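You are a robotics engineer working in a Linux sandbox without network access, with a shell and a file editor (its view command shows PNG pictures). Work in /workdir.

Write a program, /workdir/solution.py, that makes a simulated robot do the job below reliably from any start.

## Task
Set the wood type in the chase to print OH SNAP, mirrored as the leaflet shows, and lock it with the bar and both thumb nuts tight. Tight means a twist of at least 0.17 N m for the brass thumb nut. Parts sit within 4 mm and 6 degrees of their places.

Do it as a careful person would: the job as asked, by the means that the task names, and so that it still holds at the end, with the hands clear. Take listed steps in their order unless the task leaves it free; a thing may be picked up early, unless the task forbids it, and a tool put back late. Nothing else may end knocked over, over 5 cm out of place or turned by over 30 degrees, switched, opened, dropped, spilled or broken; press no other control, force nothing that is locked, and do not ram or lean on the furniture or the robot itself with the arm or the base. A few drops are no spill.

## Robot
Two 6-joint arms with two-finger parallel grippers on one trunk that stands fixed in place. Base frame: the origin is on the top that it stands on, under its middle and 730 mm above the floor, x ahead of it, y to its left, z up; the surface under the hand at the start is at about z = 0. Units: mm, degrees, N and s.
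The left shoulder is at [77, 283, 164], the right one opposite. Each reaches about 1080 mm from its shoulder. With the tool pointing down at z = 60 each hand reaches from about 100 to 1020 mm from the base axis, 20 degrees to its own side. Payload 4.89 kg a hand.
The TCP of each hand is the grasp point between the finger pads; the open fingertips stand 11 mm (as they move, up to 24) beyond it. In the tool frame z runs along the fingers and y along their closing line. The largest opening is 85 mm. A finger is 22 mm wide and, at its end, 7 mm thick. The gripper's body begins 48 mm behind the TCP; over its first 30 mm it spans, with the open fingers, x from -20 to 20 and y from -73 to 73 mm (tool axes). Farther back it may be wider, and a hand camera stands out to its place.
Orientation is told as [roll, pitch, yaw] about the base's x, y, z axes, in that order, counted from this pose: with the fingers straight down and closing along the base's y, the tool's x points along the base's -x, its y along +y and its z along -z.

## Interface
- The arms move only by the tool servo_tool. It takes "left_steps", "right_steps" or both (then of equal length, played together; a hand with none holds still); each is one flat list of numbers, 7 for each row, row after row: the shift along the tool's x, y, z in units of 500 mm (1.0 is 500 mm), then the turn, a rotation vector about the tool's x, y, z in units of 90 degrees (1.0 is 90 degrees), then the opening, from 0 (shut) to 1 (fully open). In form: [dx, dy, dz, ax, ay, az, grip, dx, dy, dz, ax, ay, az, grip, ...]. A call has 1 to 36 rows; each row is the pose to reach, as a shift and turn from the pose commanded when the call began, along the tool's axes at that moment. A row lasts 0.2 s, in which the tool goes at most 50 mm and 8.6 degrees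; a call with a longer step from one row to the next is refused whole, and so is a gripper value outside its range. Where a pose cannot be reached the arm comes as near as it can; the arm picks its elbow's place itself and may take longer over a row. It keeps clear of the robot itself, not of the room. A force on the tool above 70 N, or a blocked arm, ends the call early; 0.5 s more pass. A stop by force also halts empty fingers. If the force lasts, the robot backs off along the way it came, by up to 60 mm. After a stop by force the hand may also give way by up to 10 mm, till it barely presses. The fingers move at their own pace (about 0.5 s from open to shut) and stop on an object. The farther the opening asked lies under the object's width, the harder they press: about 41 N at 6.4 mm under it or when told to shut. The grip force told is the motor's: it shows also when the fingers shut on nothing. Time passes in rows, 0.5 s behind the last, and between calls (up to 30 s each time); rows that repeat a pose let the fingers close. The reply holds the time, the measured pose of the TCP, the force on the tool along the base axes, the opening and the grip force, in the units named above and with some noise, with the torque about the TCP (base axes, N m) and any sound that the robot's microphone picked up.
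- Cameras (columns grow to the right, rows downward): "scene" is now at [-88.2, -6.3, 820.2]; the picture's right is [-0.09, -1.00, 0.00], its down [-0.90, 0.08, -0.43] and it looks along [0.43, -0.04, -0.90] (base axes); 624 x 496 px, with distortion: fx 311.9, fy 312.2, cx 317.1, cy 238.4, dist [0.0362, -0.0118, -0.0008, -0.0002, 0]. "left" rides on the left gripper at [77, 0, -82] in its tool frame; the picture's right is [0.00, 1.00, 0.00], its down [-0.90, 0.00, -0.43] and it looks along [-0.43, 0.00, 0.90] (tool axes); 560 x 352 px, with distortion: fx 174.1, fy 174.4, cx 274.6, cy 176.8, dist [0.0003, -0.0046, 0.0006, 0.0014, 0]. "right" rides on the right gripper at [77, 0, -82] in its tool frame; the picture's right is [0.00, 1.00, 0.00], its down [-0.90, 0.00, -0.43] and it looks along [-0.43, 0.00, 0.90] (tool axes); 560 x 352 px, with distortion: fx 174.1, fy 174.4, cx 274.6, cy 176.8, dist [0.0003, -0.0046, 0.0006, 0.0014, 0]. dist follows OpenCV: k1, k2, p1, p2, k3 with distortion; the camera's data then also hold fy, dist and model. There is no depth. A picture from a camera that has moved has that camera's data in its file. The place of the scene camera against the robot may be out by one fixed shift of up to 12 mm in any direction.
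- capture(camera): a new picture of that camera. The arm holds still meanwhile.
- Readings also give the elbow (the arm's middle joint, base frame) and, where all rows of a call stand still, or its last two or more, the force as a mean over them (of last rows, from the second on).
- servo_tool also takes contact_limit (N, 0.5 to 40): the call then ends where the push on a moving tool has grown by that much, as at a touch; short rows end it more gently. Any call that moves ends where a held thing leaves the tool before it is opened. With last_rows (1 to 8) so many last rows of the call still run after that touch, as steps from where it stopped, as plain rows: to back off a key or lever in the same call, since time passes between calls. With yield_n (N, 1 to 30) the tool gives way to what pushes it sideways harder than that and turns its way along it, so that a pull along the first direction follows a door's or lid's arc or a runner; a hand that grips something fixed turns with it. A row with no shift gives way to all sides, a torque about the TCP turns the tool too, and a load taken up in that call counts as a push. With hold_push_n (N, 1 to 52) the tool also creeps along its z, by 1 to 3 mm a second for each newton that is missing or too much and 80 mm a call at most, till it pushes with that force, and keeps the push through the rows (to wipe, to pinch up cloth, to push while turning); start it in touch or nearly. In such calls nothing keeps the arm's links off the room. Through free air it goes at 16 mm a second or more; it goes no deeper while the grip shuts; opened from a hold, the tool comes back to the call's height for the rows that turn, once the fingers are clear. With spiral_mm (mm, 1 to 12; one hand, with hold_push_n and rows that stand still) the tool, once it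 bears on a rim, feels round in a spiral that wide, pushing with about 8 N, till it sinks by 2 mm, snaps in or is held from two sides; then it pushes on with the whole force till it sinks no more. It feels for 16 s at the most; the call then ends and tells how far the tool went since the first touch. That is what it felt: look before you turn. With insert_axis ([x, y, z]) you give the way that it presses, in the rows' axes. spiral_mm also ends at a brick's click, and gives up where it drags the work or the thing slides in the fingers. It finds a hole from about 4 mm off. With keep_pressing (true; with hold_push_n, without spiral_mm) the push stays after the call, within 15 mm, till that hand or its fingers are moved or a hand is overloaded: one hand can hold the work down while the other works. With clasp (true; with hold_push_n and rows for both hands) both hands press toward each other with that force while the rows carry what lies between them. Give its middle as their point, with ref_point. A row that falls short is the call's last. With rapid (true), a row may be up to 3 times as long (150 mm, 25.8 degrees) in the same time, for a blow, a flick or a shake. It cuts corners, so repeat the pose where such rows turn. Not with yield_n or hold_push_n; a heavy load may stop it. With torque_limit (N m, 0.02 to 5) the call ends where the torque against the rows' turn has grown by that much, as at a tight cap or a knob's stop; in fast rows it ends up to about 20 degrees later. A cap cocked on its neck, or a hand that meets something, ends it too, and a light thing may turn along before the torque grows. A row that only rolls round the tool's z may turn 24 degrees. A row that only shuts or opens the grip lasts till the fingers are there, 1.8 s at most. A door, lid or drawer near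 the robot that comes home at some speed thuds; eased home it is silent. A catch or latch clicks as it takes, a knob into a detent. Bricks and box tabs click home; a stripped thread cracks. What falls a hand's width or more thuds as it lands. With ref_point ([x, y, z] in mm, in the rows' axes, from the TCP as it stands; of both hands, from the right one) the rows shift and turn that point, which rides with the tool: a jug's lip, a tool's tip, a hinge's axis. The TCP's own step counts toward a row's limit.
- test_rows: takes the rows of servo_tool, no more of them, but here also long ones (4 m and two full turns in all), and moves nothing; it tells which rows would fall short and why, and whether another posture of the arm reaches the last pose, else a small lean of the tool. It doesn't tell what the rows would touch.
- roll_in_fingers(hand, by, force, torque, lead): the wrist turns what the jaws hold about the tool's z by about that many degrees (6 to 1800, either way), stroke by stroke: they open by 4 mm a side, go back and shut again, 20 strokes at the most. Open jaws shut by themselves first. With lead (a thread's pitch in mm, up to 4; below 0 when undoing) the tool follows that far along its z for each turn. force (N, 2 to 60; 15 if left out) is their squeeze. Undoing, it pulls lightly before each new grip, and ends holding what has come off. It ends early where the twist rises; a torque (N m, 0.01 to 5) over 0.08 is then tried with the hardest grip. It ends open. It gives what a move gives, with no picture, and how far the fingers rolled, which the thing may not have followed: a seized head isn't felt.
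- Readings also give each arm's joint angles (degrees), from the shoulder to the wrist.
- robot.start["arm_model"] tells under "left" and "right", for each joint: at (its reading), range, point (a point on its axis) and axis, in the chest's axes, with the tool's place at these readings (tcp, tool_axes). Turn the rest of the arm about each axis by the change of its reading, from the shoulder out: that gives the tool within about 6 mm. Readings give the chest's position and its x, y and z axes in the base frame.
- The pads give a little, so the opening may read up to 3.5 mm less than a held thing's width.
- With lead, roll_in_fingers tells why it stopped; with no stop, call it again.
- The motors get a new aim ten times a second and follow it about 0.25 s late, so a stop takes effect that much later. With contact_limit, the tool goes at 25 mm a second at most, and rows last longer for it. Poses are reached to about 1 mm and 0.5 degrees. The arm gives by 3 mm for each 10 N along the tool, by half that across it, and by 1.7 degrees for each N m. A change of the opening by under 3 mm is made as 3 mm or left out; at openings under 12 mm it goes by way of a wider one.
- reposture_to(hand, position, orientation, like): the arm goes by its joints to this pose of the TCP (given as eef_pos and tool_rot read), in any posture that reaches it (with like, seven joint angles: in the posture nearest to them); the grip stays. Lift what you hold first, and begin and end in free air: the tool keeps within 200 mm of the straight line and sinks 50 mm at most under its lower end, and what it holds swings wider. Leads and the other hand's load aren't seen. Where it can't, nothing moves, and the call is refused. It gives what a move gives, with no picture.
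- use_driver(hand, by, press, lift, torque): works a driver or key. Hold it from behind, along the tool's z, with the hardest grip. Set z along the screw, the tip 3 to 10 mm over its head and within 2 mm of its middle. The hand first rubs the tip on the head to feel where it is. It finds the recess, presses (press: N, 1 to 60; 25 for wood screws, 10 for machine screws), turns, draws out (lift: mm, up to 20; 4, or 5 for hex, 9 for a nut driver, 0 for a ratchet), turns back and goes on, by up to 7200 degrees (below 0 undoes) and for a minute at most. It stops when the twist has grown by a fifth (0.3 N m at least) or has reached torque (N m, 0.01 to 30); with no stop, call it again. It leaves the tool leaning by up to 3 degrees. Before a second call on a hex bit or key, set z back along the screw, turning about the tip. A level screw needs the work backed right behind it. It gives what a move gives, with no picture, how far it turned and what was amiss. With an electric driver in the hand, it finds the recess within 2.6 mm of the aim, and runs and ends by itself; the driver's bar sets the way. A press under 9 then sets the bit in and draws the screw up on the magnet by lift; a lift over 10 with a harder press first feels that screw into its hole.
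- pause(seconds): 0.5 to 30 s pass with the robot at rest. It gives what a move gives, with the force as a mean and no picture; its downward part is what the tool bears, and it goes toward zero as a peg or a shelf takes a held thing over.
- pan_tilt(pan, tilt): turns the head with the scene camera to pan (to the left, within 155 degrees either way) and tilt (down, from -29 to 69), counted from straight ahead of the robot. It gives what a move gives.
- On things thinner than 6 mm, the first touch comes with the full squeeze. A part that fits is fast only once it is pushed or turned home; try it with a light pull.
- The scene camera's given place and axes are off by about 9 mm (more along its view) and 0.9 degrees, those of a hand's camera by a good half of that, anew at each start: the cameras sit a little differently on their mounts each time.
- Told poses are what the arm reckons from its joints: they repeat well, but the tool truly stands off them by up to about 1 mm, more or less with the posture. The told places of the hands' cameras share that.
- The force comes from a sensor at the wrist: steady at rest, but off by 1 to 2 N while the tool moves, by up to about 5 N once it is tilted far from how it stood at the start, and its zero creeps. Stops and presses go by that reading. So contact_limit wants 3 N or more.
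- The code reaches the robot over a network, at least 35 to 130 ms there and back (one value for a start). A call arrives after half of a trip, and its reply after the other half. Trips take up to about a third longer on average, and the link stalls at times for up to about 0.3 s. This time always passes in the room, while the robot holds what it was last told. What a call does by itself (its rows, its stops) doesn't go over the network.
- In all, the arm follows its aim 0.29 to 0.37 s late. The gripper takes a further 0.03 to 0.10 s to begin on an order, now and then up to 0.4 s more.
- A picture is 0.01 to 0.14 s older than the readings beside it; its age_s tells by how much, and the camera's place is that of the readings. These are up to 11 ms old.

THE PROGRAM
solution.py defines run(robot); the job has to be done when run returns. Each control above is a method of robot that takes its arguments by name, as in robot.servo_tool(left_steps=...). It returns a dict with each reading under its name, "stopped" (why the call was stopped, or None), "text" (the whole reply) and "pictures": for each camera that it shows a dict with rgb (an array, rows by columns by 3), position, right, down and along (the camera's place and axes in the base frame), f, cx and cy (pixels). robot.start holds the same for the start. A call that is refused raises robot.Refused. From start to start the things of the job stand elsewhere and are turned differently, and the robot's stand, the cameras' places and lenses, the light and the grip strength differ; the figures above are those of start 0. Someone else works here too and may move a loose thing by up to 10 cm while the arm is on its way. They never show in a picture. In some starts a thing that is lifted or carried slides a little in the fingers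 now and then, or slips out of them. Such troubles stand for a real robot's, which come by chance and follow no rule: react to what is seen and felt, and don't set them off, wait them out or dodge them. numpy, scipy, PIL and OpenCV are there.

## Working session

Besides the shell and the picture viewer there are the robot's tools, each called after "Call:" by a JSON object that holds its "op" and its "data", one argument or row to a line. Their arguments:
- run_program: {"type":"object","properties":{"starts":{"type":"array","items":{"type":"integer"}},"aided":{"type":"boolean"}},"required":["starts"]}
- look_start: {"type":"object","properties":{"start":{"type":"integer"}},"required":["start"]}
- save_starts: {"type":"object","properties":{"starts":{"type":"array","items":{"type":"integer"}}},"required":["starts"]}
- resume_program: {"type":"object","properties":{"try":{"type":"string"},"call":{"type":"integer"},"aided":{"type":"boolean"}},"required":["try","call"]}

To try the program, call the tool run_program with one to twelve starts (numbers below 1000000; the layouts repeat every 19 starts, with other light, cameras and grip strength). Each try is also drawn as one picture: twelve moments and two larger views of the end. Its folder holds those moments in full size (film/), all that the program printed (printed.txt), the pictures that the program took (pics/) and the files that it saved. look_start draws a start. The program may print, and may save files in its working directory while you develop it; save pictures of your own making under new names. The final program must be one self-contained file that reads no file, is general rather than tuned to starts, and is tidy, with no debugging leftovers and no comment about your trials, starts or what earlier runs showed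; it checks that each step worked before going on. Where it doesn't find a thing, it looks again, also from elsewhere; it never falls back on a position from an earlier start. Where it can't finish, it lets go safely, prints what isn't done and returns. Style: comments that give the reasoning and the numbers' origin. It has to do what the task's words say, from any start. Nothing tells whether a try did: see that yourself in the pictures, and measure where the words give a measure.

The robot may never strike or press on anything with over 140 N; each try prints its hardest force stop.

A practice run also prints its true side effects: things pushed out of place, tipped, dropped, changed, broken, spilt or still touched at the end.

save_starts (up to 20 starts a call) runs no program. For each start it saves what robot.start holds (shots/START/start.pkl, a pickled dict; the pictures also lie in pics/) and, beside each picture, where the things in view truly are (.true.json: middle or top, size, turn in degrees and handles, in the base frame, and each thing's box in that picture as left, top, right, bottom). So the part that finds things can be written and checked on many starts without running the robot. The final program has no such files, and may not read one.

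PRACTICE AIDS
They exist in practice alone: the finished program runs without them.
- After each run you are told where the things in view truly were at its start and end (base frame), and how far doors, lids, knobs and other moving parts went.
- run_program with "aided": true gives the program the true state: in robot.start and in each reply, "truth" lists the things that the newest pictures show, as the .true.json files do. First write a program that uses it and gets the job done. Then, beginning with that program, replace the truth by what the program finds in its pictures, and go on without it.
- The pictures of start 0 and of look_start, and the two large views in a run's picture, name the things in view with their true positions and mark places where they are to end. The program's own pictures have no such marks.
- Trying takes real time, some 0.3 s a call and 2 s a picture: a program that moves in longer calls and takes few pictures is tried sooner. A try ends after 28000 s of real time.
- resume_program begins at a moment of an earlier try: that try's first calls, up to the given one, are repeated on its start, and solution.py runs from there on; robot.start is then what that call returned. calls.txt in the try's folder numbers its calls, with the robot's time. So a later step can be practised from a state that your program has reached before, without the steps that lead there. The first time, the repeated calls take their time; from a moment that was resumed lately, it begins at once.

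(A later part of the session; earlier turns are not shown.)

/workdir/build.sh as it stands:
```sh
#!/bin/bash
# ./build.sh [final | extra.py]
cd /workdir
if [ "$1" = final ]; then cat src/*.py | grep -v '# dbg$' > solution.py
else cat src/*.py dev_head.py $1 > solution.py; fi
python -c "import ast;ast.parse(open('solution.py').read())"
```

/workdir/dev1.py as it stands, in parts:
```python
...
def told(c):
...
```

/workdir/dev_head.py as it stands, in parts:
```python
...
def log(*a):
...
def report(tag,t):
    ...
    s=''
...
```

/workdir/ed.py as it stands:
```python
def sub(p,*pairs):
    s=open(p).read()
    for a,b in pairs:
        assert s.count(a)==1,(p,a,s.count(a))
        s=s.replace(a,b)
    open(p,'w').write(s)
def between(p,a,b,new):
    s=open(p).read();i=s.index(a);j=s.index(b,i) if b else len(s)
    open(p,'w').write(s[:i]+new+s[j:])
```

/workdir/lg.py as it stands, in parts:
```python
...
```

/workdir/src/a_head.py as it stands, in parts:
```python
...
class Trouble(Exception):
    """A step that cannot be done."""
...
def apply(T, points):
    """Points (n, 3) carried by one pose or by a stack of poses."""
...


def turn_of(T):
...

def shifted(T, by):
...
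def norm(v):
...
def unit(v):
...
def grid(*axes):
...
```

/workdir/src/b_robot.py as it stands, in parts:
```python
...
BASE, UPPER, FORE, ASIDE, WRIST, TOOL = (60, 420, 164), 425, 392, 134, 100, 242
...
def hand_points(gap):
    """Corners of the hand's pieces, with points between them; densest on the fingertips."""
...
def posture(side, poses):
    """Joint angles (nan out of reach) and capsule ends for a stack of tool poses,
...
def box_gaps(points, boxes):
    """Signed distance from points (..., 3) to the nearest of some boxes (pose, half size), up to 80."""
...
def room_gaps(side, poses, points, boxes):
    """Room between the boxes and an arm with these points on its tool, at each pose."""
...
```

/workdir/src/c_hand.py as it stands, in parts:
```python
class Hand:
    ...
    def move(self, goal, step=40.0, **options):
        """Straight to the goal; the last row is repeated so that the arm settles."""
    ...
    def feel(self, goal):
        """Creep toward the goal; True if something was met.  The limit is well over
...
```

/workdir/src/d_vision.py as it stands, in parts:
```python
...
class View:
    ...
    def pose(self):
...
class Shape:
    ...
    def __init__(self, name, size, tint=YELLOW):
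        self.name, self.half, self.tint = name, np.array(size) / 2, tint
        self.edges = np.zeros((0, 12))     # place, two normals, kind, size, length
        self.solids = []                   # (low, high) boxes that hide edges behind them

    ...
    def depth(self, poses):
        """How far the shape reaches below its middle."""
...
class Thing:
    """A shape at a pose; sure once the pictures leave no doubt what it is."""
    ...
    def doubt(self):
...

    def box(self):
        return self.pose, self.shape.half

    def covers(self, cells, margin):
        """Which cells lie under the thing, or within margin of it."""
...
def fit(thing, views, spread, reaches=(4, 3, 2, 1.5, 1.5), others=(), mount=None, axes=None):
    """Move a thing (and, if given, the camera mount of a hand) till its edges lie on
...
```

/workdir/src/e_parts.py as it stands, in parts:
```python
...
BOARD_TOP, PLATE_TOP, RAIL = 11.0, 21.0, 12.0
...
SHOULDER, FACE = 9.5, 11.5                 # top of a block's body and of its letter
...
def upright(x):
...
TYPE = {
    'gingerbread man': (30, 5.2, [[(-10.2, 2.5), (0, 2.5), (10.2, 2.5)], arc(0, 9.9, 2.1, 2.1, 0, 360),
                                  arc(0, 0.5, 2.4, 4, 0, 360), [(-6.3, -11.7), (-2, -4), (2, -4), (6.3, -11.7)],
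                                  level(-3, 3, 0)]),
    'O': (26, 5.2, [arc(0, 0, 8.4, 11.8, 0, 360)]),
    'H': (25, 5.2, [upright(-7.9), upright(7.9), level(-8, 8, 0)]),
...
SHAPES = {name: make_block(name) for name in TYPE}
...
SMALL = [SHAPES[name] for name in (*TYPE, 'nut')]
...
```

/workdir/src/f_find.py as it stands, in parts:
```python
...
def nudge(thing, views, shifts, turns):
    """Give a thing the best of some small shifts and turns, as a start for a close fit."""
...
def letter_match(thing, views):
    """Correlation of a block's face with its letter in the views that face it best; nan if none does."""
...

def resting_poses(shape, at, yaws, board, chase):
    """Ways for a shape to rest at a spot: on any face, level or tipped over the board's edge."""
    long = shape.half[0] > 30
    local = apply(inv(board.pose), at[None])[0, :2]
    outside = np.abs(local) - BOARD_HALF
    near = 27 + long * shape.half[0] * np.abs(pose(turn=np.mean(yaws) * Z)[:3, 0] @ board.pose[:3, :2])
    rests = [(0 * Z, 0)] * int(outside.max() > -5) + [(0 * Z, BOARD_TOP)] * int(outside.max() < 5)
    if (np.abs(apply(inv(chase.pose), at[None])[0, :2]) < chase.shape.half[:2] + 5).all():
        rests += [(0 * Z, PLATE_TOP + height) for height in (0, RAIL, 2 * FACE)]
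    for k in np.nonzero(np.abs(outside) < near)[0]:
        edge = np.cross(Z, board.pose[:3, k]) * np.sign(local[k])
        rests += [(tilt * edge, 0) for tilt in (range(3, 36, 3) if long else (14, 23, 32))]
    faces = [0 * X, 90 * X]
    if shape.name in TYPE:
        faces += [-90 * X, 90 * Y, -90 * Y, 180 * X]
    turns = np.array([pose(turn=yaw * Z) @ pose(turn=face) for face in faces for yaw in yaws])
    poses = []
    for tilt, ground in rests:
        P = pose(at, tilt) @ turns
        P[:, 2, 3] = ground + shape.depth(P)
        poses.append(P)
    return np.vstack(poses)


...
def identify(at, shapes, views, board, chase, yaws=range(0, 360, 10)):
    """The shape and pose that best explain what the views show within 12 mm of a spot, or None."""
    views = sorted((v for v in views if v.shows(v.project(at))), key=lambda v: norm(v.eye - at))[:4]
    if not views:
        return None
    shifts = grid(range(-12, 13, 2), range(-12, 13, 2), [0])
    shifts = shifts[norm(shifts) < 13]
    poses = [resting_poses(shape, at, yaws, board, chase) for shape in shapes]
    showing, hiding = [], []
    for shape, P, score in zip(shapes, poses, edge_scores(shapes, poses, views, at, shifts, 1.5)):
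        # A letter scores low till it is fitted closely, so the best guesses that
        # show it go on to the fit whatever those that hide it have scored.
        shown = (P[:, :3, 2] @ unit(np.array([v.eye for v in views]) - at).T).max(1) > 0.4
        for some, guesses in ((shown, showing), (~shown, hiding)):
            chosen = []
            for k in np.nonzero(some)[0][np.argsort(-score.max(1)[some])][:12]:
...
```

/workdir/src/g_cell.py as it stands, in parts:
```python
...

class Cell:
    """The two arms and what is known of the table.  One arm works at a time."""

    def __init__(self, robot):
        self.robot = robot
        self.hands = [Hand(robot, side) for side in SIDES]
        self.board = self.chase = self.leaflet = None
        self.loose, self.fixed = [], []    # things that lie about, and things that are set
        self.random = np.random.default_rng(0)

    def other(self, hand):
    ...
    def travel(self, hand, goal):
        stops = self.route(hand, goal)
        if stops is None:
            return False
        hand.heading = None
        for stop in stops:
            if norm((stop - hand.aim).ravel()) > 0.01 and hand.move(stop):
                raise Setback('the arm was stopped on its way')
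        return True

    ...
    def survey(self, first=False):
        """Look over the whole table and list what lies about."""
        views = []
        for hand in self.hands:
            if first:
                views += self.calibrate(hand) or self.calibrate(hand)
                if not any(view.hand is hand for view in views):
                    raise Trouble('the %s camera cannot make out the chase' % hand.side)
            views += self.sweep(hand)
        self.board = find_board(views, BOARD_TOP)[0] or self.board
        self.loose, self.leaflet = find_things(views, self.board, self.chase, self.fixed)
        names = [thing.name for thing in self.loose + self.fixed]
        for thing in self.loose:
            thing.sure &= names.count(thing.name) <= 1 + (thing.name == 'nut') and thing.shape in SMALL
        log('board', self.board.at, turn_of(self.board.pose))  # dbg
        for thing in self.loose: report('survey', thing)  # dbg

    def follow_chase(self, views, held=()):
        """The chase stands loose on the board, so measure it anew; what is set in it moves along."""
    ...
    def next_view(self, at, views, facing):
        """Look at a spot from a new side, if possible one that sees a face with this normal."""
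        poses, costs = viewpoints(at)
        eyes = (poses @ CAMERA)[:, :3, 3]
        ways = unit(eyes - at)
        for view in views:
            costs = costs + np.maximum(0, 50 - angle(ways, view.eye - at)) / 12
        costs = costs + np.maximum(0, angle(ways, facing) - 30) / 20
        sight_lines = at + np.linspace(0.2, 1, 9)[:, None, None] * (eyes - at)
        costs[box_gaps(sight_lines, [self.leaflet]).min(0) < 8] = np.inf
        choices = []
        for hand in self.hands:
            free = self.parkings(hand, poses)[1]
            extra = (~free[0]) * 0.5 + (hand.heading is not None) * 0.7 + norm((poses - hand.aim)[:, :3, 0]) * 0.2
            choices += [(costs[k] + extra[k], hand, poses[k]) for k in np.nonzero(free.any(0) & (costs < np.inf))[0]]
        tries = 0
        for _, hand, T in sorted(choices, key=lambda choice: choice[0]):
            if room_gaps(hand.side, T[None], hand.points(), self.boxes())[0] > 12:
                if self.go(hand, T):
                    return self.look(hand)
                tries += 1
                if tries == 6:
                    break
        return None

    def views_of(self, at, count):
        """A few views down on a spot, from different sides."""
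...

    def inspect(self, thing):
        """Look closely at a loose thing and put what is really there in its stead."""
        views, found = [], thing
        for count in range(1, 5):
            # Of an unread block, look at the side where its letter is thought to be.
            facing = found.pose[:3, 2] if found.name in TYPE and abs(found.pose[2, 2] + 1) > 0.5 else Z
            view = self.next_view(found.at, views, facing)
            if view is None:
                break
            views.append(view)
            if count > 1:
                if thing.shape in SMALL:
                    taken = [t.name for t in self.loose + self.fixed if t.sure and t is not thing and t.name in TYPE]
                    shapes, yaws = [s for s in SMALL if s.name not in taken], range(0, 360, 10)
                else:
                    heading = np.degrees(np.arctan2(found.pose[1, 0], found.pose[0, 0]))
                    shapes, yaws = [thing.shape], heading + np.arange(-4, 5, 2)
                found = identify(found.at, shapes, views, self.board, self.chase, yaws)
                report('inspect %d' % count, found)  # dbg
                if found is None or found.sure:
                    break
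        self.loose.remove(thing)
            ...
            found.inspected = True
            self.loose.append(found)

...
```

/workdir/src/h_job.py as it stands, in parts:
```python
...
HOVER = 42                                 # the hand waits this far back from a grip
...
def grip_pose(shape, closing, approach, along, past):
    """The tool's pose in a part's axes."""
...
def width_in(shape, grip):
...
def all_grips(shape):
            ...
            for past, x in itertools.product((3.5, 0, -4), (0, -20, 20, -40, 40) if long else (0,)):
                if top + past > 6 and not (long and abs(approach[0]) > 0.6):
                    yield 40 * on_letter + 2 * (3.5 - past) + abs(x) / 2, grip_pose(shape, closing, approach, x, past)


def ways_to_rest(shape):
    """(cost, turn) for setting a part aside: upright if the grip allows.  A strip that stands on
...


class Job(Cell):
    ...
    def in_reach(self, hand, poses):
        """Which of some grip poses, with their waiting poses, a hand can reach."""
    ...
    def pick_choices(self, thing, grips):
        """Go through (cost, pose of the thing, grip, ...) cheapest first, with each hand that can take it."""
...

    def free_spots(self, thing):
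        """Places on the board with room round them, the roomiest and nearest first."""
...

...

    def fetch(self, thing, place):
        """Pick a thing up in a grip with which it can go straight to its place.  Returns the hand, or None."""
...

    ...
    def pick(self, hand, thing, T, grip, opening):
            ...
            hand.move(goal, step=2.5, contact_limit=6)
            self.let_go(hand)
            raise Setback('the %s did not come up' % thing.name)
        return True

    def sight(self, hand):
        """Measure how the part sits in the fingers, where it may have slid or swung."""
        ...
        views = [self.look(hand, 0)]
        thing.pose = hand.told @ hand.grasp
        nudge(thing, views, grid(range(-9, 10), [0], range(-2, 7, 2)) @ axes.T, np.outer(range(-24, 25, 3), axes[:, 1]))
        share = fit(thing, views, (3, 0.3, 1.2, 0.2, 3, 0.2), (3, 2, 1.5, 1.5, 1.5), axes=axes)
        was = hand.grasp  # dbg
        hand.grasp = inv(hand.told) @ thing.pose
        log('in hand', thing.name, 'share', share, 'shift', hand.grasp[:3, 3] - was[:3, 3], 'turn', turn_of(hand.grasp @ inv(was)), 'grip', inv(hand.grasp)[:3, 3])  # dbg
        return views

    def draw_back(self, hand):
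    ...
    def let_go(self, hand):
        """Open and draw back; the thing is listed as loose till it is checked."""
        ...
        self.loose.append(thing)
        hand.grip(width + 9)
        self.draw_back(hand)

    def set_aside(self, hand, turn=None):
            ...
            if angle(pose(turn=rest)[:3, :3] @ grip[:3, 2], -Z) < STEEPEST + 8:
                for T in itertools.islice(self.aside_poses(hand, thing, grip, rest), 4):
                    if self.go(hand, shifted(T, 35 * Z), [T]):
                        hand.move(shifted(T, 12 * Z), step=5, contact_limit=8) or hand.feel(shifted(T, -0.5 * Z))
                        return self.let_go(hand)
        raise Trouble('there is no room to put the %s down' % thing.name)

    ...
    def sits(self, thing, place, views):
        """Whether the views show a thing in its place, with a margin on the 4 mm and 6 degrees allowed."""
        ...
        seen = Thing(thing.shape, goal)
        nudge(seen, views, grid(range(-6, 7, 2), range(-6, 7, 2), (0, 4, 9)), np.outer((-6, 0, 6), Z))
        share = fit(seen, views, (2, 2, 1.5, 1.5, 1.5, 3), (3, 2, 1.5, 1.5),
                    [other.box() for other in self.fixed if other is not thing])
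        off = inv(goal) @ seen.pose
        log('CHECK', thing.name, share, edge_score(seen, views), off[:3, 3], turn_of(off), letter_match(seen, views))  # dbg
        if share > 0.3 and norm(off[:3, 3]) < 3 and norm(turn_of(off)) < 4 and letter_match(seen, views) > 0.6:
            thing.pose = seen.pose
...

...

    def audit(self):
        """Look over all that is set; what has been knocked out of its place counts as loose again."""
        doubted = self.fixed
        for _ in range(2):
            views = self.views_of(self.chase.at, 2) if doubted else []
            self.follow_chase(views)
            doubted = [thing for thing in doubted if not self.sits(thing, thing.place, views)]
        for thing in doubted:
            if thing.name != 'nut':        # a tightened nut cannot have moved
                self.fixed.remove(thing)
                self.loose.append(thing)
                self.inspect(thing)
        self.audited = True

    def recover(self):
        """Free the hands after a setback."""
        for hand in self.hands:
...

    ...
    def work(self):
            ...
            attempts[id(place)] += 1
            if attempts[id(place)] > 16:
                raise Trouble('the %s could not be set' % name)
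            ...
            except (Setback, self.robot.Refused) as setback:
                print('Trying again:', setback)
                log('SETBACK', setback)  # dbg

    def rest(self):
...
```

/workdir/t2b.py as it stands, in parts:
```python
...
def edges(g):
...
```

```bash
cd /workdir
python - <<'E'
from ed import *
sub('src/f_find.py',
("""        rests += [(0 * Z, PLATE_TOP + height) for height in (0, RAIL, 2 * FACE)]
""","""        rests += [(0 * Z, PLATE_TOP + height) for height in (0, RAIL, 2 * FACE)]
        rests += [(s * tilt * axis, PLATE_TOP + height) for tilt in ((6, 20) if long else (15, 32))
                  for axis in chase.pose[:3, :2].T for s in (1, -1) for height in (0, RAIL)] * (len(shapes) == 1)
""".replace(" * (len(shapes) == 1)"," * tipped")),
("def resting_poses(shape, at, yaws, board, chase):\n    \"\"\"Ways for a shape to rest at a spot: on any face, level or tipped over the board's edge.\"\"\"",
 "def resting_poses(shape, at, yaws, board, chase, tipped):\n    \"\"\"Ways for a shape to rest at a spot: on any face, level, over the board's edge or tipped in the chase.\"\"\""),
("resting_poses(shape, at, yaws, board, chase) for","resting_poses(shape, at, yaws, board, chase, len(shapes) == 1) for"))
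between('src/g_cell.py',"    def inspect(self",None,'''    def stands_alone(self, thing):
        """False if what was seen is only another look at something known."""
        return box_gaps(thing.at[None], [t.box() for t in self.loose + self.fixed] or [self.leaflet])[0] > 2

    def inspect(self, thing):
        """Look closely at a loose thing and put what is really there in its stead."""
        taken = [t.name for t in self.loose + self.fixed if t.sure and t is not thing and t.name in TYPE]
        shapes = [shape for shape in SMALL if shape.name not in taken]
        if thing.shape not in SMALL or self.chase.covers(thing.at, 0):
            shapes = [thing.shape]
        views, found = [], thing
        for count in range(1, 5):
            # Of an unread block, look at the side where its letter is thought to be.
            facing = found.pose[:3, 2] if found.name in TYPE and found.pose[2, 2] > -0.5 else Z
            view = self.next_view(found.at, views, facing)
            if view is None:
                break
            views.append(view)
            if count > 1:
                found = identify(found.at, shapes, views, self.board, self.chase, yaws_near(found, 4))
                report('inspect %d' % count, found)  # dbg
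                if found is None or found.sure or (count == 3 and abs(found.pose[2, 2]) < 0.2):
                    break
        self.loose.remove(thing)
        if found and self.stands_alone(found):
            found.inspected = True
            self.loose.append(found)

    def find_dropped(self, thing):
        """Search round the spot where a thing was lost.  It may lie on the type,
        where the survey could not tell it by its colour."""
        at = thing.at * [1, 1, 0] + 30 * Z
        views = self.views_of(at, 2)
        self.loose.remove(thing)
        found = [identify(at + step, [thing.shape], views, self.board, self.chase, yaws_near(thing, 20))
                 for step in grid((-18, 0, 18), (-18, 0, 18), [0])]
        found = [guess for guess in found if guess and self.stands_alone(guess)]
        if found:
            self.loose.append(max(found, key=lambda guess: guess.score))
            self.loose[-1].doubt()
            report('dropped', self.loose[-1])  # dbg

    def likeliest(self, name, widely):
        """Inspect what is taken for the thing, and if widely also what else may be it, till it is found.
        A block that lies on its side can't be read well, but it is no spare type: that stands upright."""
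        while True:
            for thing in self.loose:
                if thing.name == name and (thing.sure or thing.inspected and thing.score > 30 and not thing.upright_type()):
                    return thing
            open_ones = [t for t in self.loose if not (t.sure or t.inspected)
                         and (t.name == name or widely and t.shape in SMALL and SHAPES[name] in SMALL)]
            if not open_ones:
                break
            self.inspect(max(open_ones, key=lambda t: (t.name == name, t.score)))
        spares_known = {'E', 'T'} <= {t.name for t in self.loose if t.sure}
        unread = [t for t in self.loose if widely and name in TYPE and t.name in TYPE and not t.sure
                  and t.score > 30 and (spares_known or not t.upright_type())]
        return max(unread, key=lambda t: (t.name == name, t.score), default=None)

    def locate(self, name):
        """The loose thing of this name, or else a block that may turn out to be it."""
        for surveys in range(4):
            if surveys:
                self.survey()
            thing = self.likeliest(name, widely=self.surveyed)
            if thing:
                return thing
        raise Trouble('the %s was not found' % name)


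''')
sub('src/g_cell.py',
("""        self.random = np.random.default_rng(0)
""","""        self.surveyed = False              # True while nothing is known to have moved since the survey
        self.random = np.random.default_rng(0)
"""),
("""        names = [thing.name for thing in self.loose + self.fixed]
""","""        self.surveyed = True
        names = [thing.name for thing in self.loose + self.fixed]
"""),
("""        for stop in stops:
            if norm((stop - hand.aim).ravel()) > 0.01 and hand.move(stop):""","""        for stop in stops:                 # a load is carried at 100 mm a second
            if norm((stop - hand.aim).ravel()) > 0.01 and hand.move(stop, step=20 if hand.held else 40):"""),
("""class Cell:""",'''def yaws_near(thing, spread):
    """Headings to try for a thing: all round for a small one, near its present one for a strip."""
    if thing.shape in SMALL:
        return range(0, 360, 10)
    return np.degrees(np.arctan2(thing.pose[1, 0], thing.pose[0, 0])) + np.linspace(-spread, spread, 9)


class Cell:'''))
sub('src/d_vision.py',("""    def box(self):
        return self.pose""","""    def upright_type(self):
        return self.shape.letter is not None and self.pose[2, 2] > 0.7

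    def box(self):
        return self.pose"""),
("""        self.solids = []  ""","""        self.letter = None                 # of a block: a picture of its face
        self.solids = []  """))
between('src/h_job.py',"    def free_spots(self","    def fetch(self",'''    def rests(self, thing, turn):
        """Poses in which a thing, turned as asked, stands free on the board and is easy to take again."""
        boxes = self.boxes(but=thing)[2:]
        spots = apply(self.board.pose, grid(range(-340, 341, 20), range(-90, 111, 20), [12]))
        cramped = sum(np.maximum(0, 380 - norm(spots - [BASE[0], s * BASE[1], 0])) for s in (1, -1)) / 4
        spots = spots[np.argsort(norm(spots - thing.at) / 30 + cramped - box_gaps(spots, boxes))[:30:3]]
        rests = np.array([pose(spot, yaw * Z) @ pose(turn=turn) for spot in spots for yaw in range(0, 360, 30)])
        rests[:, 2, 3] = BOARD_TOP + thing.shape.depth(rests)
        rests = rests[box_gaps(apply(rests, thing.shape.edges[:, :3]), boxes).min(1) > 20]
        down = -pose(turn=turn)[2, :3]
        if thing.name in TYPE and abs(down[2]) < 0.5 and len(rests):
            # From its side it is stood up in a grip that slants at its letter.
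            grips = [rests @ grip_pose(thing.shape, s * np.cross(down, Z), unit(down - Z), 0, 0) for s in (1, -1)]
            rests = rests[np.any([self.in_reach(hand, T) & (room_gaps(hand.side, T, hand_points(50), boxes) > 15)
                                  for hand in self.hands for T in grips], 0)]
        return rests

    def aside_poses(self, hand, thing, grip, rests):
        """Tool poses in which a thing so gripped comes to one of these rests."""
        boxes, width = self.boxes(but=thing), round(width_in(thing.shape, grip))
        rests = rests[self.in_reach(hand, rests @ grip)]
        wrist = np.abs(posture(hand.side, rests @ grip)[0][:, 5])
        for T in rests[np.argsort(wrist > 75, kind='stable')] @ grip:
            way = np.array([T, shifted(T, 20 * Z), T @ pose(-HOVER * Z)])
            hands = hand_points(width), hand_points(width + release(T))
            if min(room_gaps(hand.side, way, points, boxes[:2]).min() for points in hands) < -1:
                return                     # the hand would meet the board, here as anywhere
            if room_gaps(hand.side, way, hands[1], boxes[2:]).min() > 10:
                yield T

''')
sub('src/h_job.py',
("""def ways_to_rest(shape):""",'''def release(T):
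    """How far the jaws open to let go: only a little if one of them lies under the thing."""
    return 4 if abs(T[2, 1]) > 0.5 else 9


def ways_to_rest(shape):'''),
("top + past > 6","top + past > 4.5"),
("""        tries = 0
        for hand, opening, T, grip, turn in itertools.islice(self.pick_choices(thing, grips), 60):
            if next(self.aside_poses(hand, thing, grip, turn), None) is not None:""",
"""        tries, rests = 0, functools.cache(lambda *turn: self.rests(thing, turn))
        for hand, opening, T, grip, turn in itertools.islice(self.pick_choices(thing, grips), 150):
            if next(self.aside_poses(hand, thing, grip, rests(*turn)), None) is not None:"""),
("self.aside_poses(hand, thing, grip, rest), 4)","self.aside_poses(hand, thing, grip, self.rests(thing, rest)), 4)"),
("""                        hand.move(shifted(T, 12 * Z), step=5, contact_limit=8) or hand.feel(shifted(T, -0.5 * Z))
""","""                        hand.move(shifted(T, 8 * Z), step=5, contact_limit=8) or hand.feel(shifted(T, -1 * Z))
                        log('put aside', rest, hand.told[:3, 3], hand.force)  # dbg
"""),
("""        hand.grip(width + 9)
        self.draw_back""","""        hand.grip(width + release(hand.aim))
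        self.draw_back"""),
("""        thing.pose = hand.told @ hand.grasp
        nudge(thing, views, grid(range(-9, 10), [0], range(-2, 7, 2)) @ axes.T, np.outer(range(-24, 25, 3), axes[:, 1]))
        share = fit(thing, views, (3, 0.3, 1.2, 0.2, 3, 0.2), (3, 2, 1.5, 1.5, 1.5), axes=axes)
""","""        thing.pose = hand.told @ hand.grasp
        slid = Thing(thing.shape, thing.pose)
        nudge(slid, views, grid(range(-9, 10), [0], range(-2, 7, 2)) @ axes.T, np.outer(range(-24, 25, 3), axes[:, 1]))
        shares = [fit(guess, views, (2, 0.3, 1.2, 0.2, 2.5, 0.2), (3, 2, 1.5, 1.5, 1.5), axes=axes) for guess in (thing, slid)]
        if shares[1] > shares[0] + 0.1:    # the type below can pass for its edges, so the case must be clear
            thing.pose = slid.pose
        share = np.array(shares)  # dbg
"""),
("""        nudge(seen, views, grid(range(-6, 7, 2), range(-6, 7, 2), (0, 4, 9)), np.outer((-6, 0, 6), Z))
        share = fit(seen, views, (2, 2, 1.5, 1.5, 1.5, 3), (3, 2, 1.5, 1.5),
""","""        share = fit(seen, views, (2, 2, 2, 1.2, 1.2, 3), (4, 3, 2, 1.5, 1.5),
"""),
("share > 0.3 and norm(off[:3, 3]) < 3 and norm(turn_of(off)) < 4 and letter_match(seen, views) > 0.6:",
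 "share > 0.45 and norm(off[:3, 3]) < 3 and norm(turn_of(off)) < 4.5 and not letter_match(seen, views) < 0.6:"),
("""                    self.let_go(hand)
                    thing.pose[2, 3] = BOARD_TOP + thing.shape.half[2]
                    self.audited &= not self.chase.covers(thing.at, 80)
""","""                    self.let_go(hand)
                    self.audited &= not self.chase.covers(thing.at, 30 + thing.shape.half[0])
                    thing.pose[2, 3] = BOARD_TOP + thing.shape.half[2]
                    self.find_dropped(thing)
"""),
("""                print('Trying again:', setback)
""","""                print('Trying again:', setback)
                self.surveyed = False
"""),
("attempts[id(place)] > 16","attempts[id(place)] > 20"))
between('src/h_job.py',"    def audit(self","    def recover(self",'''    def audit(self):
        """Look over all that is set; what has been knocked out of its place counts as loose again."""
        views = self.views_of(self.chase.at, 2)
        self.follow_chase(views)
        names = [thing.name for thing in self.fixed]
        # The spacer is hidden among the type, and bar and nuts cannot stir once a nut is tight.
        held_fast = {'spacer'} if len(names) > 1 else set()
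        held_fast |= {'bar', 'nut'} if 'nut' in names else set()
        for thing in [thing for thing in self.fixed if thing.name not in held_fast]:
            if not (self.sits(thing, thing.place, views) or self.sits(thing, thing.place, self.views_of(thing.at, 2))):
                self.fixed.remove(thing)
                self.loose.append(thing)
                self.inspect(thing)
        self.audited = True

''')
E
./build.sh; python -c "import pyflakes" 2>&1 | tail -1; python --version
```

```text
ModuleNotFoundError: No module named 'pyflakes'
Python 3.13.15
```

Call:
{"op": "run_program", "data": {
  "starts": [1,7,14,3,10],
  "aided": true
}}

```text
start 1: the program ran to its end; ended at 628 s after 310 calls; force stops 0; side effects: none; picture: runs/012_start1/film.png
truly, at the start (base frame, mm): gingerbread man block middle [179.0, -69.0, 19.0], turned 79.0 degrees; letter o block middle [294.0, 253.0, 23.0], turned 38.0 degrees; letter h block middle [526.0, -179.0, 13.0], turned 101.0 degrees; snowflake block middle [219.0, 365.0, 23.0], turned 179.0 degrees; letter s block middle [482.0, 53.0, 23.0], turned -88.0 degrees; letter n block middle [151.0, 257.0, 12.0], turned 107.0 degrees; letter a block middle [300.0, 449.0, 23.0], turned -80.0 degrees; letter p block middle [214.0, -272.0, 23.0], turned -21.0 degrees; exclamation mark block middle [474.0, 138.0, 23.0], turned 157.0 degrees; line spacer middle [402.0, 437.0, 17.0], turned -119.0 degrees; locking bar middle [265.0, 47.0, 17.0], turned -87.0 degrees; brass thumb nut middle [476.0, -1.0, 16.0], turned 12.0 degrees; brass thumb nut middle [386.0, -285.0, 16.0], turned -160.0 degrees; wood type greeting leaflet middle [610.0, 70.0, 133.0], turned -90.0 degrees; printing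 chase middle [370.0, 70.0, 27.0], turned -90.0 degrees; blue project board middle [345.0, 70.0, 6.0], turned -90.0 degrees
truly, at the end (base frame, mm): gingerbread man block middle [403.0, 27.0, 33.0], turned -90.0 degrees; letter o block middle [403.0, 56.0, 33.0], turned 90.0 degrees; letter h block middle [455.0, -209.0, 24.0], turned -10.0 degrees; snowflake block middle [219.0, 365.0, 23.0], turned 179.0 degrees; letter s block middle [482.0, 53.0, 23.0], turned -88.0 degrees; letter n block middle [151.0, 257.0, 12.0], turned 107.0 degrees; letter a block middle [300.0, 449.0, 23.0], turned -80.0 degrees; letter p block middle [214.0, -272.0, 23.0], turned -21.0 degrees; exclamation mark block middle [474.0, 138.0, 23.0], turned 157.0 degrees; line spacer middle [376.0, 70.0, 27.0], turned -90.0 degrees; locking bar middle [265.0, 47.0, 17.0], turned -87.0 degrees; brass thumb nut middle [476.0, -1.0, 16.0], turned 12.0 degrees; brass thumb nut middle [386.0, -285.0, 16.0], turned -159.0 degrees; white tray middle [230.0, -530.0, 14.0], turned -90.0 degrees
Trying again: the spacer slipped out
Trying again: the spacer is not where it was
Trying again: the arm was stopped on its way
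Trying again: the arm was stopped on its way
Trying again: the arm was stopped on its way
Trying again: the arm was stopped on its way
Trying again: the arm was stopped on its way
Trying again: the arm was stopped on its way
Trying again: the arm was stopped on its way
Trying again: the arm was stopped on its way
Trying again: the arm was stopped on its way
Trying again: the arm was stopped on its way
Trying again: the arm was stopped on its way
Trying again: the arm was stopped on its way
Trying again: the arm was stopped on its way
Trying again: the arm was stopped on its way
Trying again: the arm was stopped on its way
Trying again: the arm was stopped on its way
Trying again: the arm was stopped on its way
Trying again: the arm was stopped on its way
Trying again: the arm was stopped on its way
Stopped, because the H could not be set. Not done: H, snowflake, S, N, A, P, !, bar, nut, nut.

start 7: the program ran to its end; ended at 1344 s after 544 calls; force stops 0; side effects: none; picture: runs/012_start7/film.png
truly, at the start (base frame, mm): gingerbread man block middle [175.0, -135.0, 18.0], turned -104.0 degrees; letter o block middle [398.0, 151.0, 23.0], turned -64.0 degrees; letter h block middle [328.0, -426.0, 23.0], turned 91.0 degrees; snowflake block middle [203.0, 225.0, 23.0], turned -166.0 degrees; letter s block middle [458.0, -248.0, 23.0], turned -161.0 degrees; letter n block middle [248.0, -118.0, 23.0], turned -171.0 degrees; letter a block middle [318.0, 267.0, 23.0], turned 156.0 degrees; letter p block middle [285.0, -323.0, 23.0], turned 110.0 degrees; exclamation mark block middle [413.0, 100.0, 23.0], turned 28.0 degrees; line spacer middle [521.0, 200.0, 9.0], turned 86.0 degrees; locking bar middle [181.0, 34.0, 14.0],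 turned -96.0 degrees; brass thumb nut middle [485.0, -139.0, 16.0], turned -109.0 degrees; brass thumb nut middle [492.0, -330.0, 16.0], turned -58.0 degrees; wood type greeting leaflet middle [610.0, -80.0, 133.0], turned -90.0 degrees; printing chase middle [370.0, -80.0, 27.0], turned -90.0 degrees; letter e block middle [345.0, -330.0, 23.0], turned -83.0 degrees
truly, at the end (base frame, mm): gingerbread man block middle [350.0, -31.0, 33.0], turned -124.0 degrees; letter o block middle [366.0, -8.0, 33.0], turned 56.0 degrees; letter h block middle [380.0, 14.0, 33.0], turned -124.0 degrees; snowflake block middle [397.0, 38.0, 33.0], turned 55.0 degrees; letter s block middle [305.0, -4.0, 33.0], turned -124.0 degrees; letter n block middle [318.0, 16.0, 33.0], turned -124.0 degrees; letter a block middle [334.0, 38.0, 33.0], turned -124.0 degrees; letter p block middle [348.0, 59.0, 33.0], turned -125.0 degrees; exclamation mark block middle [360.0, 76.0, 33.0], turned -124.0 degrees; line spacer middle [353.0, 20.0, 27.0], turned 56.0 degrees; locking bar middle [307.0, 50.0, 27.0], turned -125.0 degrees; brass thumb nut middle [258.0, -20.0, 38.0], turned 60.0 degrees; brass thumb nut middle [356.0, 122.0, 38.0], turned -19.0 degrees; box leaflet middle [519.0, 830.0, 133.0], turned -90.0 degrees; letter e block middle [345.0, -330.0, 23.0], turned -83.0 degrees; white tray middle [230.0, -680.0, 14.0], turned -90.0 degrees
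Trying again: the arm was stopped on its way
Trying again: the arm was stopped on its way
Trying again: the arm was stopped on its way
Trying again: the arm was stopped on its way
Trying again: the arm was stopped on its way
Trying again: the nut does not sit in its place
Trying again: the nut was not gripped
Stopped, because the leaflet was not found. Not done: nut.

start 14: the program ran to its end; ended at 996 s after 523 calls; force stops 0; side effects: none; picture: runs/012_start14/film.png
truly, at the start (base frame, mm): gingerbread man block middle [279.0, -395.0, 23.0], turned -112.0 degrees; letter o block middle [282.0, 391.0, 13.0], turned 112.0 degrees; letter h block middle [447.0, -378.0, 23.0], turned 121.0 degrees; snowflake block middle [179.0, 101.0, 18.0], turned 95.0 degrees; letter s block middle [384.0, -185.0, 23.0], turned -164.0 degrees; letter n block middle [170.0, 314.0, 12.0], turned 20.0 degrees; letter a block middle [389.0, 262.0, 23.0], turned -1.0 degrees; letter p block middle [159.0, 23.0, 12.0], turned -159.0 degrees; exclamation mark block middle [385.0, 145.0, 23.0], turned -34.0 degrees; line spacer middle [351.0, 358.0, 17.0], turned -91.0 degrees; locking bar middle [202.0, -132.0, 17.0], turned -113.0 degrees; brass thumb nut middle [474.0, -166.0, 16.0], turned 162.0 degrees; brass thumb nut middle [514.0, -297.0, 5.0], turned -67.0 degrees; wood type greeting leaflet middle [612.0, -9.0, 133.0], turned -89.0 degrees; letter e block middle [345.0, -280.0, 23.0], turned -83.0 degrees; printing chase middle [370.0, -30.0, 27.0], turned -90.0 degrees
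truly, at the end (base frame, mm): gingerbread man block middle [403.0, -73.0, 33.0], turned -90.0 degrees; letter o block middle [403.0, -45.0, 33.0], turned -90.0 degrees; letter h block middle [403.0, -19.0, 33.0], turned -90.0 degrees; snowflake block middle [403.0, 10.0, 33.0], turned 90.0 degrees; letter s block middle [351.0, -77.0, 33.0], turned -90.0 degrees; letter n block middle [350.0, -52.0, 33.0], turned -90.0 degrees; letter a block middle [350.0, -25.0, 33.0], turned -89.0 degrees; letter p block middle [351.0, 2.0, 33.0], turned -90.0 degrees; exclamation mark block middle [350.0, 21.0, 33.0], turned -90.0 degrees; line spacer middle [377.0, -30.0, 27.0], turned 90.0 degrees; locking bar middle [321.0, -30.0, 27.0], turned 90.0 degrees; brass thumb nut middle [351.0, -117.0, 26.0], turned -81.0 degrees; brass thumb nut middle [514.0, -297.0, 5.0], turned -67.0 degrees; wooden stamp middle [290.0, 720.0, 11.0], turned -82.0 degrees; white tray middle [230.0, -630.0, 14.0], turned -90.0 degrees; box leaflet middle [519.0, 880.0, 133.0], turned -90.0 degrees
Trying again: the nut slipped out
Trying again: no grip on the nut was found
Trying again: no grip on the nut was found
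Trying again: no grip on the nut was found
Trying again: no grip on the nut was found
Trying again: no grip on the nut was found
Trying again: no grip on the nut was found
Trying again: no grip on the nut was found
Trying again: no grip on the nut was found
Trying again: no grip on the nut was found
Trying again: no grip on the nut was found
Trying again: no grip on the nut was found
Trying again: no grip on the nut was found
Trying again: no grip on the nut was found
Trying again: no grip on the nut was found
Trying again: no grip on the nut was found
Trying again: no grip on the nut was found
Trying again: no grip on the nut was found
Trying again: no grip on the nut was found
Trying again: no grip on the nut was found
Stopped, because the nut could not be set. Not done: nut, nut.

start 3: the program ran to its end; ended at 1651 s after 1442 calls; force stops 0; side effects: none; picture: runs/012_start3/film.png
truly, at the start (base frame, mm): gingerbread man block middle [231.0, -122.0, 23.0], turned -7.0 degrees; letter o block middle [354.0, 188.0, 23.0], turned -92.0 degrees; letter h block middle [328.0, -426.0, 23.0], turned -81.0 degrees; snowflake block middle [194.0, 192.0, 23.0], turned 95.0 degrees; letter s block middle [428.0, -261.0, 23.0], turned -80.0 degrees; letter n block middle [230.0, 273.0, 23.0], turned 33.0 degrees; letter a block middle [426.0, 300.0, 23.0], turned 179.0 degrees; letter p block middle [158.0, -289.0, 12.0], turned 29.0 degrees; exclamation mark block middle [353.0, 82.0, 23.0], turned -99.0 degrees; line spacer middle [486.0, 230.0, 17.0], turned 147.0 degrees; locking bar middle [121.0, 9.0, 6.0], turned 91.0 degrees; brass thumb nut middle [296.0, -281.0, 16.0], turned -154.0 degrees; brass thumb nut middle [468.0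, -327.0, 16.0], turned 146.0 degrees; wood type greeting leaflet middle [612.0, -84.0, 133.0], turned -89.0 degrees; printing chase middle [370.0, -80.0, 27.0], turned -90.0 degrees; blue project board middle [345.0, -80.0, 6.0], turned -90.0 degrees
truly, at the end (base frame, mm): gingerbread man block middle [403.0, -123.0, 33.0], turned -90.0 degrees; letter o block middle [403.0, -95.0, 33.0], turned 90.0 degrees; letter h block middle [403.0, -69.0, 33.0], turned 90.0 degrees; snowflake block middle [403.0, -40.0, 33.0], turned 90.0 degrees; letter s block middle [351.0, -127.0, 33.0], turned 90.0 degrees; letter n block middle [351.0, -102.0, 33.0], turned 90.0 degrees; letter a block middle [351.0, -75.0, 33.0], turned -90.0 degrees; letter p block middle [435.0, -419.0, 23.0], turned -3.0 degrees; exclamation mark block middle [353.0, 82.0, 23.0], turned -99.0 degrees; line spacer middle [377.0, -80.0, 27.0], turned 90.0 degrees; locking bar middle [121.0, 9.0, 6.0], turned 91.0 degrees; brass thumb nut middle [296.0, -281.0, 16.0], turned -154.0 degrees; brass thumb nut middle [468.0, -327.0, 16.0], turned 146.0 degrees; box leaflet middle [519.0, 830.0, 133.0], turned -90.0 degrees; letter e block middle [345.0, -330.0, 23.0], turned -83.0 degrees; white tray middle [230.0, -680.0, 14.0], turned -90.0 degrees
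Stopped, because the P could not be set. Not done: P, !, bar, nut, nut.

start 10: the program ran to its end; ended at 2187 s after 1254 calls; force stops 0; side effects: none; picture: runs/012_start10/film.png
truly, at the start (base frame, mm): gingerbread man block middle [195.0, 9.0, 23.0], turned 97.0 degrees; letter o block middle [323.0, 367.0, 23.0], turned -131.0 degrees; letter h block middle [418.0, -224.0, 23.0], turned -29.0 degrees; snowflake block middle [164.0, 62.0, 23.0], turned -115.0 degrees; letter s block middle [334.0, -93.0, 23.0], turned -122.0 degrees; letter n block middle [190.0, 472.0, 19.0], turned 39.0 degrees; letter a block middle [325.0, 431.0, 23.0], turned 180.0 degrees; letter p block middle [208.0, -164.0, 23.0], turned -135.0 degrees; exclamation mark block middle [346.0, 236.0, 23.0], turned -171.0 degrees; line spacer middle [392.0, 366.0, 17.0], turned -93.0 degrees; locking bar middle [118.0, -165.0, 6.0], turned 88.0 degrees; brass thumb nut middle [250.0, -73.0, 16.0], turned 4.0 degrees; brass thumb nut middle [286.0, -319.0, 16.0], turned 28.0 degrees; wood type greeting leaflet middle [560.0, 70.0, 133.0], turned -90.0 degrees; printing chase middle [320.0, 70.0, 27.0], turned -90.0 degrees; blue project board middle [295.0, 70.0, 6.0], turned -90.0 degrees
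truly, at the end (base frame, mm): gingerbread man block middle [353.0, 27.0, 33.0], turned -90.0 degrees; letter o block middle [353.0, 55.0, 33.0], turned -90.0 degrees; letter h block middle [352.0, 81.0, 33.0], turned 90.0 degrees; snowflake block middle [353.0, 110.0, 33.0], turned 91.0 degrees; letter s block middle [300.0, 23.0, 33.0], turned -90.0 degrees; letter a block middle [325.0, 431.0, 23.0], turned 179.0 degrees; letter p block middle [208.0, -164.0, 23.0], turned -135.0 degrees; exclamation mark block middle [346.0, 236.0, 23.0], turned -171.0 degrees; line spacer middle [326.0, 70.0, 27.0], turned -90.0 degrees; locking bar middle [118.0, -165.0, 6.0], turned 88.0 degrees; brass thumb nut middle [250.0, -73.0, 16.0], turned 4.0 degrees; brass thumb nut middle [286.0, -319.0, 16.0], turned 28.0 degrees
Trying again: no grip on the N was found
Trying again: no grip on the N was found
Trying again: no grip on the N was found
Trying again: no grip on the N was found
Trying again: no grip on the N was found
Trying again: no grip on the N was found
Trying again: no grip on the N was found
Trying again: no grip on the N was found
Trying again: no grip on the N was found
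Trying again: no grip on the N was found
Trying again: no grip on the N was found
Trying again: no grip on the N was found
Trying again: no grip on the N was found
Trying again: no grip on the N was found
Trying again: no grip on the N was found
Trying again: no grip on the N was found
Trying again: no grip on the N was found
Trying again: no grip on the N was found
Trying again: no grip on the N was found
Trying again: no grip on the N was found
Stopped, because the N could not be set. Not done: N, A, P, !, bar, nut, nut.
```

```bash
cd /workdir
python lg.py 012_start7 'step nut' | grep -v -e survey | head -40 | cut -c1-190; echo; grep -B2 -A1 'SETBACK the arm' runs/012_start7/dbg.txt | head -12 | cut -c1-220;  python lg.py 012_start7 'step spacer' 'step ging' | grep -E 'aside|inspect' | cut -c1-150
```

```text
[398] == step nut cpu 51
[403] hover right nut [ 486. -139. 16.] tilt 0 sure 1 score 69 lead 0 share 0.44 match 1.00 | nut d [-1.2 -0.2 -0.1] tilt 0
[406] gripped 23.50 24.00 [-0.7 -0.8 0.1]
[409] in hand nut share [0.79 0.79] shift [ 0.64 -0.04 -0.01] turn [ 0. -0.79 0. ] grip [-0.89 -0.04 21.64]
[411] in hand nut share [0.69 0.69] shift [0.01 0.02 0.05] turn [ 0. -0.16 0. ] grip [-0.97 -0.02 21.69]
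[411] chase 0.57 [ 0.18 -1.39 0.03] 0.17
[413] down nut (0, 0) met True height 5.45 low 4.30 [ 0.3 0.6 -2.7] spare [0. 0. 0.] home [0. 0. 0.]
[414] roll 1440.00 1120.00 None [ 319.9 -165.5 64.9] 36.40
[415] roll 1440.00 900.00 None [ 318.9 -165.8 62.5] 34.40
[416] roll 1378.44 379.00 the twist at the wrist rose to the torque asked for [ 318.6 -165.2 60.5] 33.60
[421] twist 3 0.25
[425] chase 0.82 [ 0.15 -1.68 0.02] -1.01
[425] CHECK nut 0.46 37.55 [ 0.32 -0.05 0.33] [0.11 0.05 0. ] 1.00
[425] == step nut cpu 52
[429] hover right nut [ 492. -331. 16.] tilt 0 sure 1 score 60 lead 0 share 0.50 match 1.00 | nut d [-0.2 1.1 -0.3] tilt 0
[432] gripped 24.10 24.00 [ 0.1 -0.4 0.4]
[435] in hand nut share [0.81 0.81] shift [-0.41 -0.01 -0.06] turn [ 0. -0.29 0. ] grip [ 0.44 -0.01 21.75]
[437] in hand nut share [0.65 0.71] shift [-0.03 0.01 -0.04] turn [-0. -0.15 -0. ] grip [ 0.42 0. 21.71]
[437] chase 0.97 [ 0.64 -0.12 -0.03] -0.03
[439] down nut (0, 0) met True height 5.45 low 4.30 [ 0. -0.1 1.1] spare [0. 0. 0.] home [0. 0. 0.]
[440] roll 1440.00 1100.00 None [319.8 5.6 61.9] 36.10
[441] roll 1173.57 900.00 None [319.5 5.1 59.4] 36.10
[442] roll 274.12 181.00 the twist at the wrist rose to the torque asked for [319.3 5.4 58.8] 36.40
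[446] twist 2 0.22
[450] chase 0.89 [ 0.84 -1.16 -0.02] 0.74
[450] CHECK nut 0.33 45.23 [ 0.01 -0.28 0.13] [0.07 0.04 0. ] 1.00
[454] chase 0.60 [-0.03 -0.09 -0.13] -0.08
[454] CHECK nut 0.36 47.77 [-0.26 -0.23 -0.55] [-0.09 0.1 0. ] 1.00
[458] SETBACK the nut does not sit in its place
[458] == step nut cpu 53
[462] inspect 2 nut [319. 5. 40.] tilt 11 sure 1 score 44 lead 22 share 0.43 match 1.00 | nut d [ 0.2 0.3 -1.7] tilt 0
[462] aside nut left [0. 0. 0.] lean 11.31 grip [0. 1. 0.] [ 0. 0. -1.] [ 0. 0. 24.15] opening 42.00
[468] hover left nut [319. 5. 40.] tilt 11 sure 1 score 47 lead 0 share 0.56 match 1.00 | nut d [ 0.2 -0.1 -1.7] tilt 0
[471] stop left stopped in row 4 (left hand): the held thing left the tool; the commanded pose is now the measured one [-0.21 1.93 -4.28] [0.4 0.7 0.6] [319.8 11.7 67.5]
[471] gripped 14.30 24.00 [0.4 0.7 0.6]
[472] SETBACK the nut was not gripped
[474] == step nut cpu 56
[478] inspect 2 nut [319. 5. 38.] tilt 1 sure 1 score 51 lead 32 share 0.61 match 1.00 | nut d [-0.5 -0. -0.4] tilt 0
[478] aside nut left [0. 0. 0.] lean 1.96 grip [-0. -1. -0.] [ 0. 0. -1.] [ 0. 0. 20.65] opening 42.00
[482] hover left nut [319. 5. 38.] tilt 1 sure 1 score 45 lead 0 share 0.80 match 1.00 | nut d [-0.5 -0.1 -0.5] tilt 0

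[100] in hand spacer share [0.91 0.82] shift [-0.14  0.06 -0.44] turn [0.   0.23 0.09] grip [-0.48 28.34  0.07]
[101] stop left stopped in row 13 (left hand): the arm was blocked (hand on something outside); the commanded pose is now the measured one [  1.37 -11.43   4.83] [-1.   1.3 -1.6] [464.  248.3  79.8]
[101] SETBACK the arm was stopped on its way
[104] in hand spacer share [0.75 0.72] shift [-0.    0.11 -0.29] turn [0.   0.03 0.06] grip [-0.5  28.05  0.18]
[105] stop left stopped in row 3 (left hand): the arm was blocked (hand on something outside); the commanded pose is now the measured one [  6.44 -20.22   1.31] [-0.9  1.6 -2.2] [458.9 251.2  88.8]
[105] SETBACK the arm was stopped on its way
[108] in hand spacer share [0.75 0.72] shift [ 0.04 -0.   -0.11] turn [-0.    0.1   0.03] grip [-0.51 27.94  0.17]
[109] stop left stopped in row 3 (left hand): the arm was blocked (hand on something outside); the commanded pose is now the measured one [  7.86 -21.64   1.39] [-1.7  1.7 -1.4] [457.3 251.9  89.8]
[109] SETBACK the arm was stopped on its way
[112] in hand spacer share [0.77 0.73] shift [-0.07  0.02  0.11] turn [ 0.   -0.14  0.02] grip [-0.51 28.06  0.19]
[113] stop left stopped in row 3 (left hand): the arm was blocked (hand on something outside); the commanded pose is now the measured one [  8.42 -22.76   1.84] [-0.8  1.1 -2.5] [456.2 251.9  90.5]
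[113] SETBACK the arm was stopped on its way
[89] inspect 2 space [521. 200. 9.] tilt 89 sure 1 score 239 lead 239 share 0.70 match 1.00 | space d [ 0.3 0.4 -0.1] tilt 90
[89] aside spacer left [38. 0. 0.] lean 0.06 grip [-0. -0. -1.] [ 0. -1. 0.] [ 0. 28.5 0. ] opening 30.00
[124] put aside [38. 0. 0.] [443.3 259.7 38.1] [-0.3 -0.7 1.9]
[132] inspect 2 space [453. 245. 17.] tilt 0 sure 1 score 196 lead 110 share 0.90 match 1.00 | space d [-0.4 -0.9 -0.4] tilt 180
```

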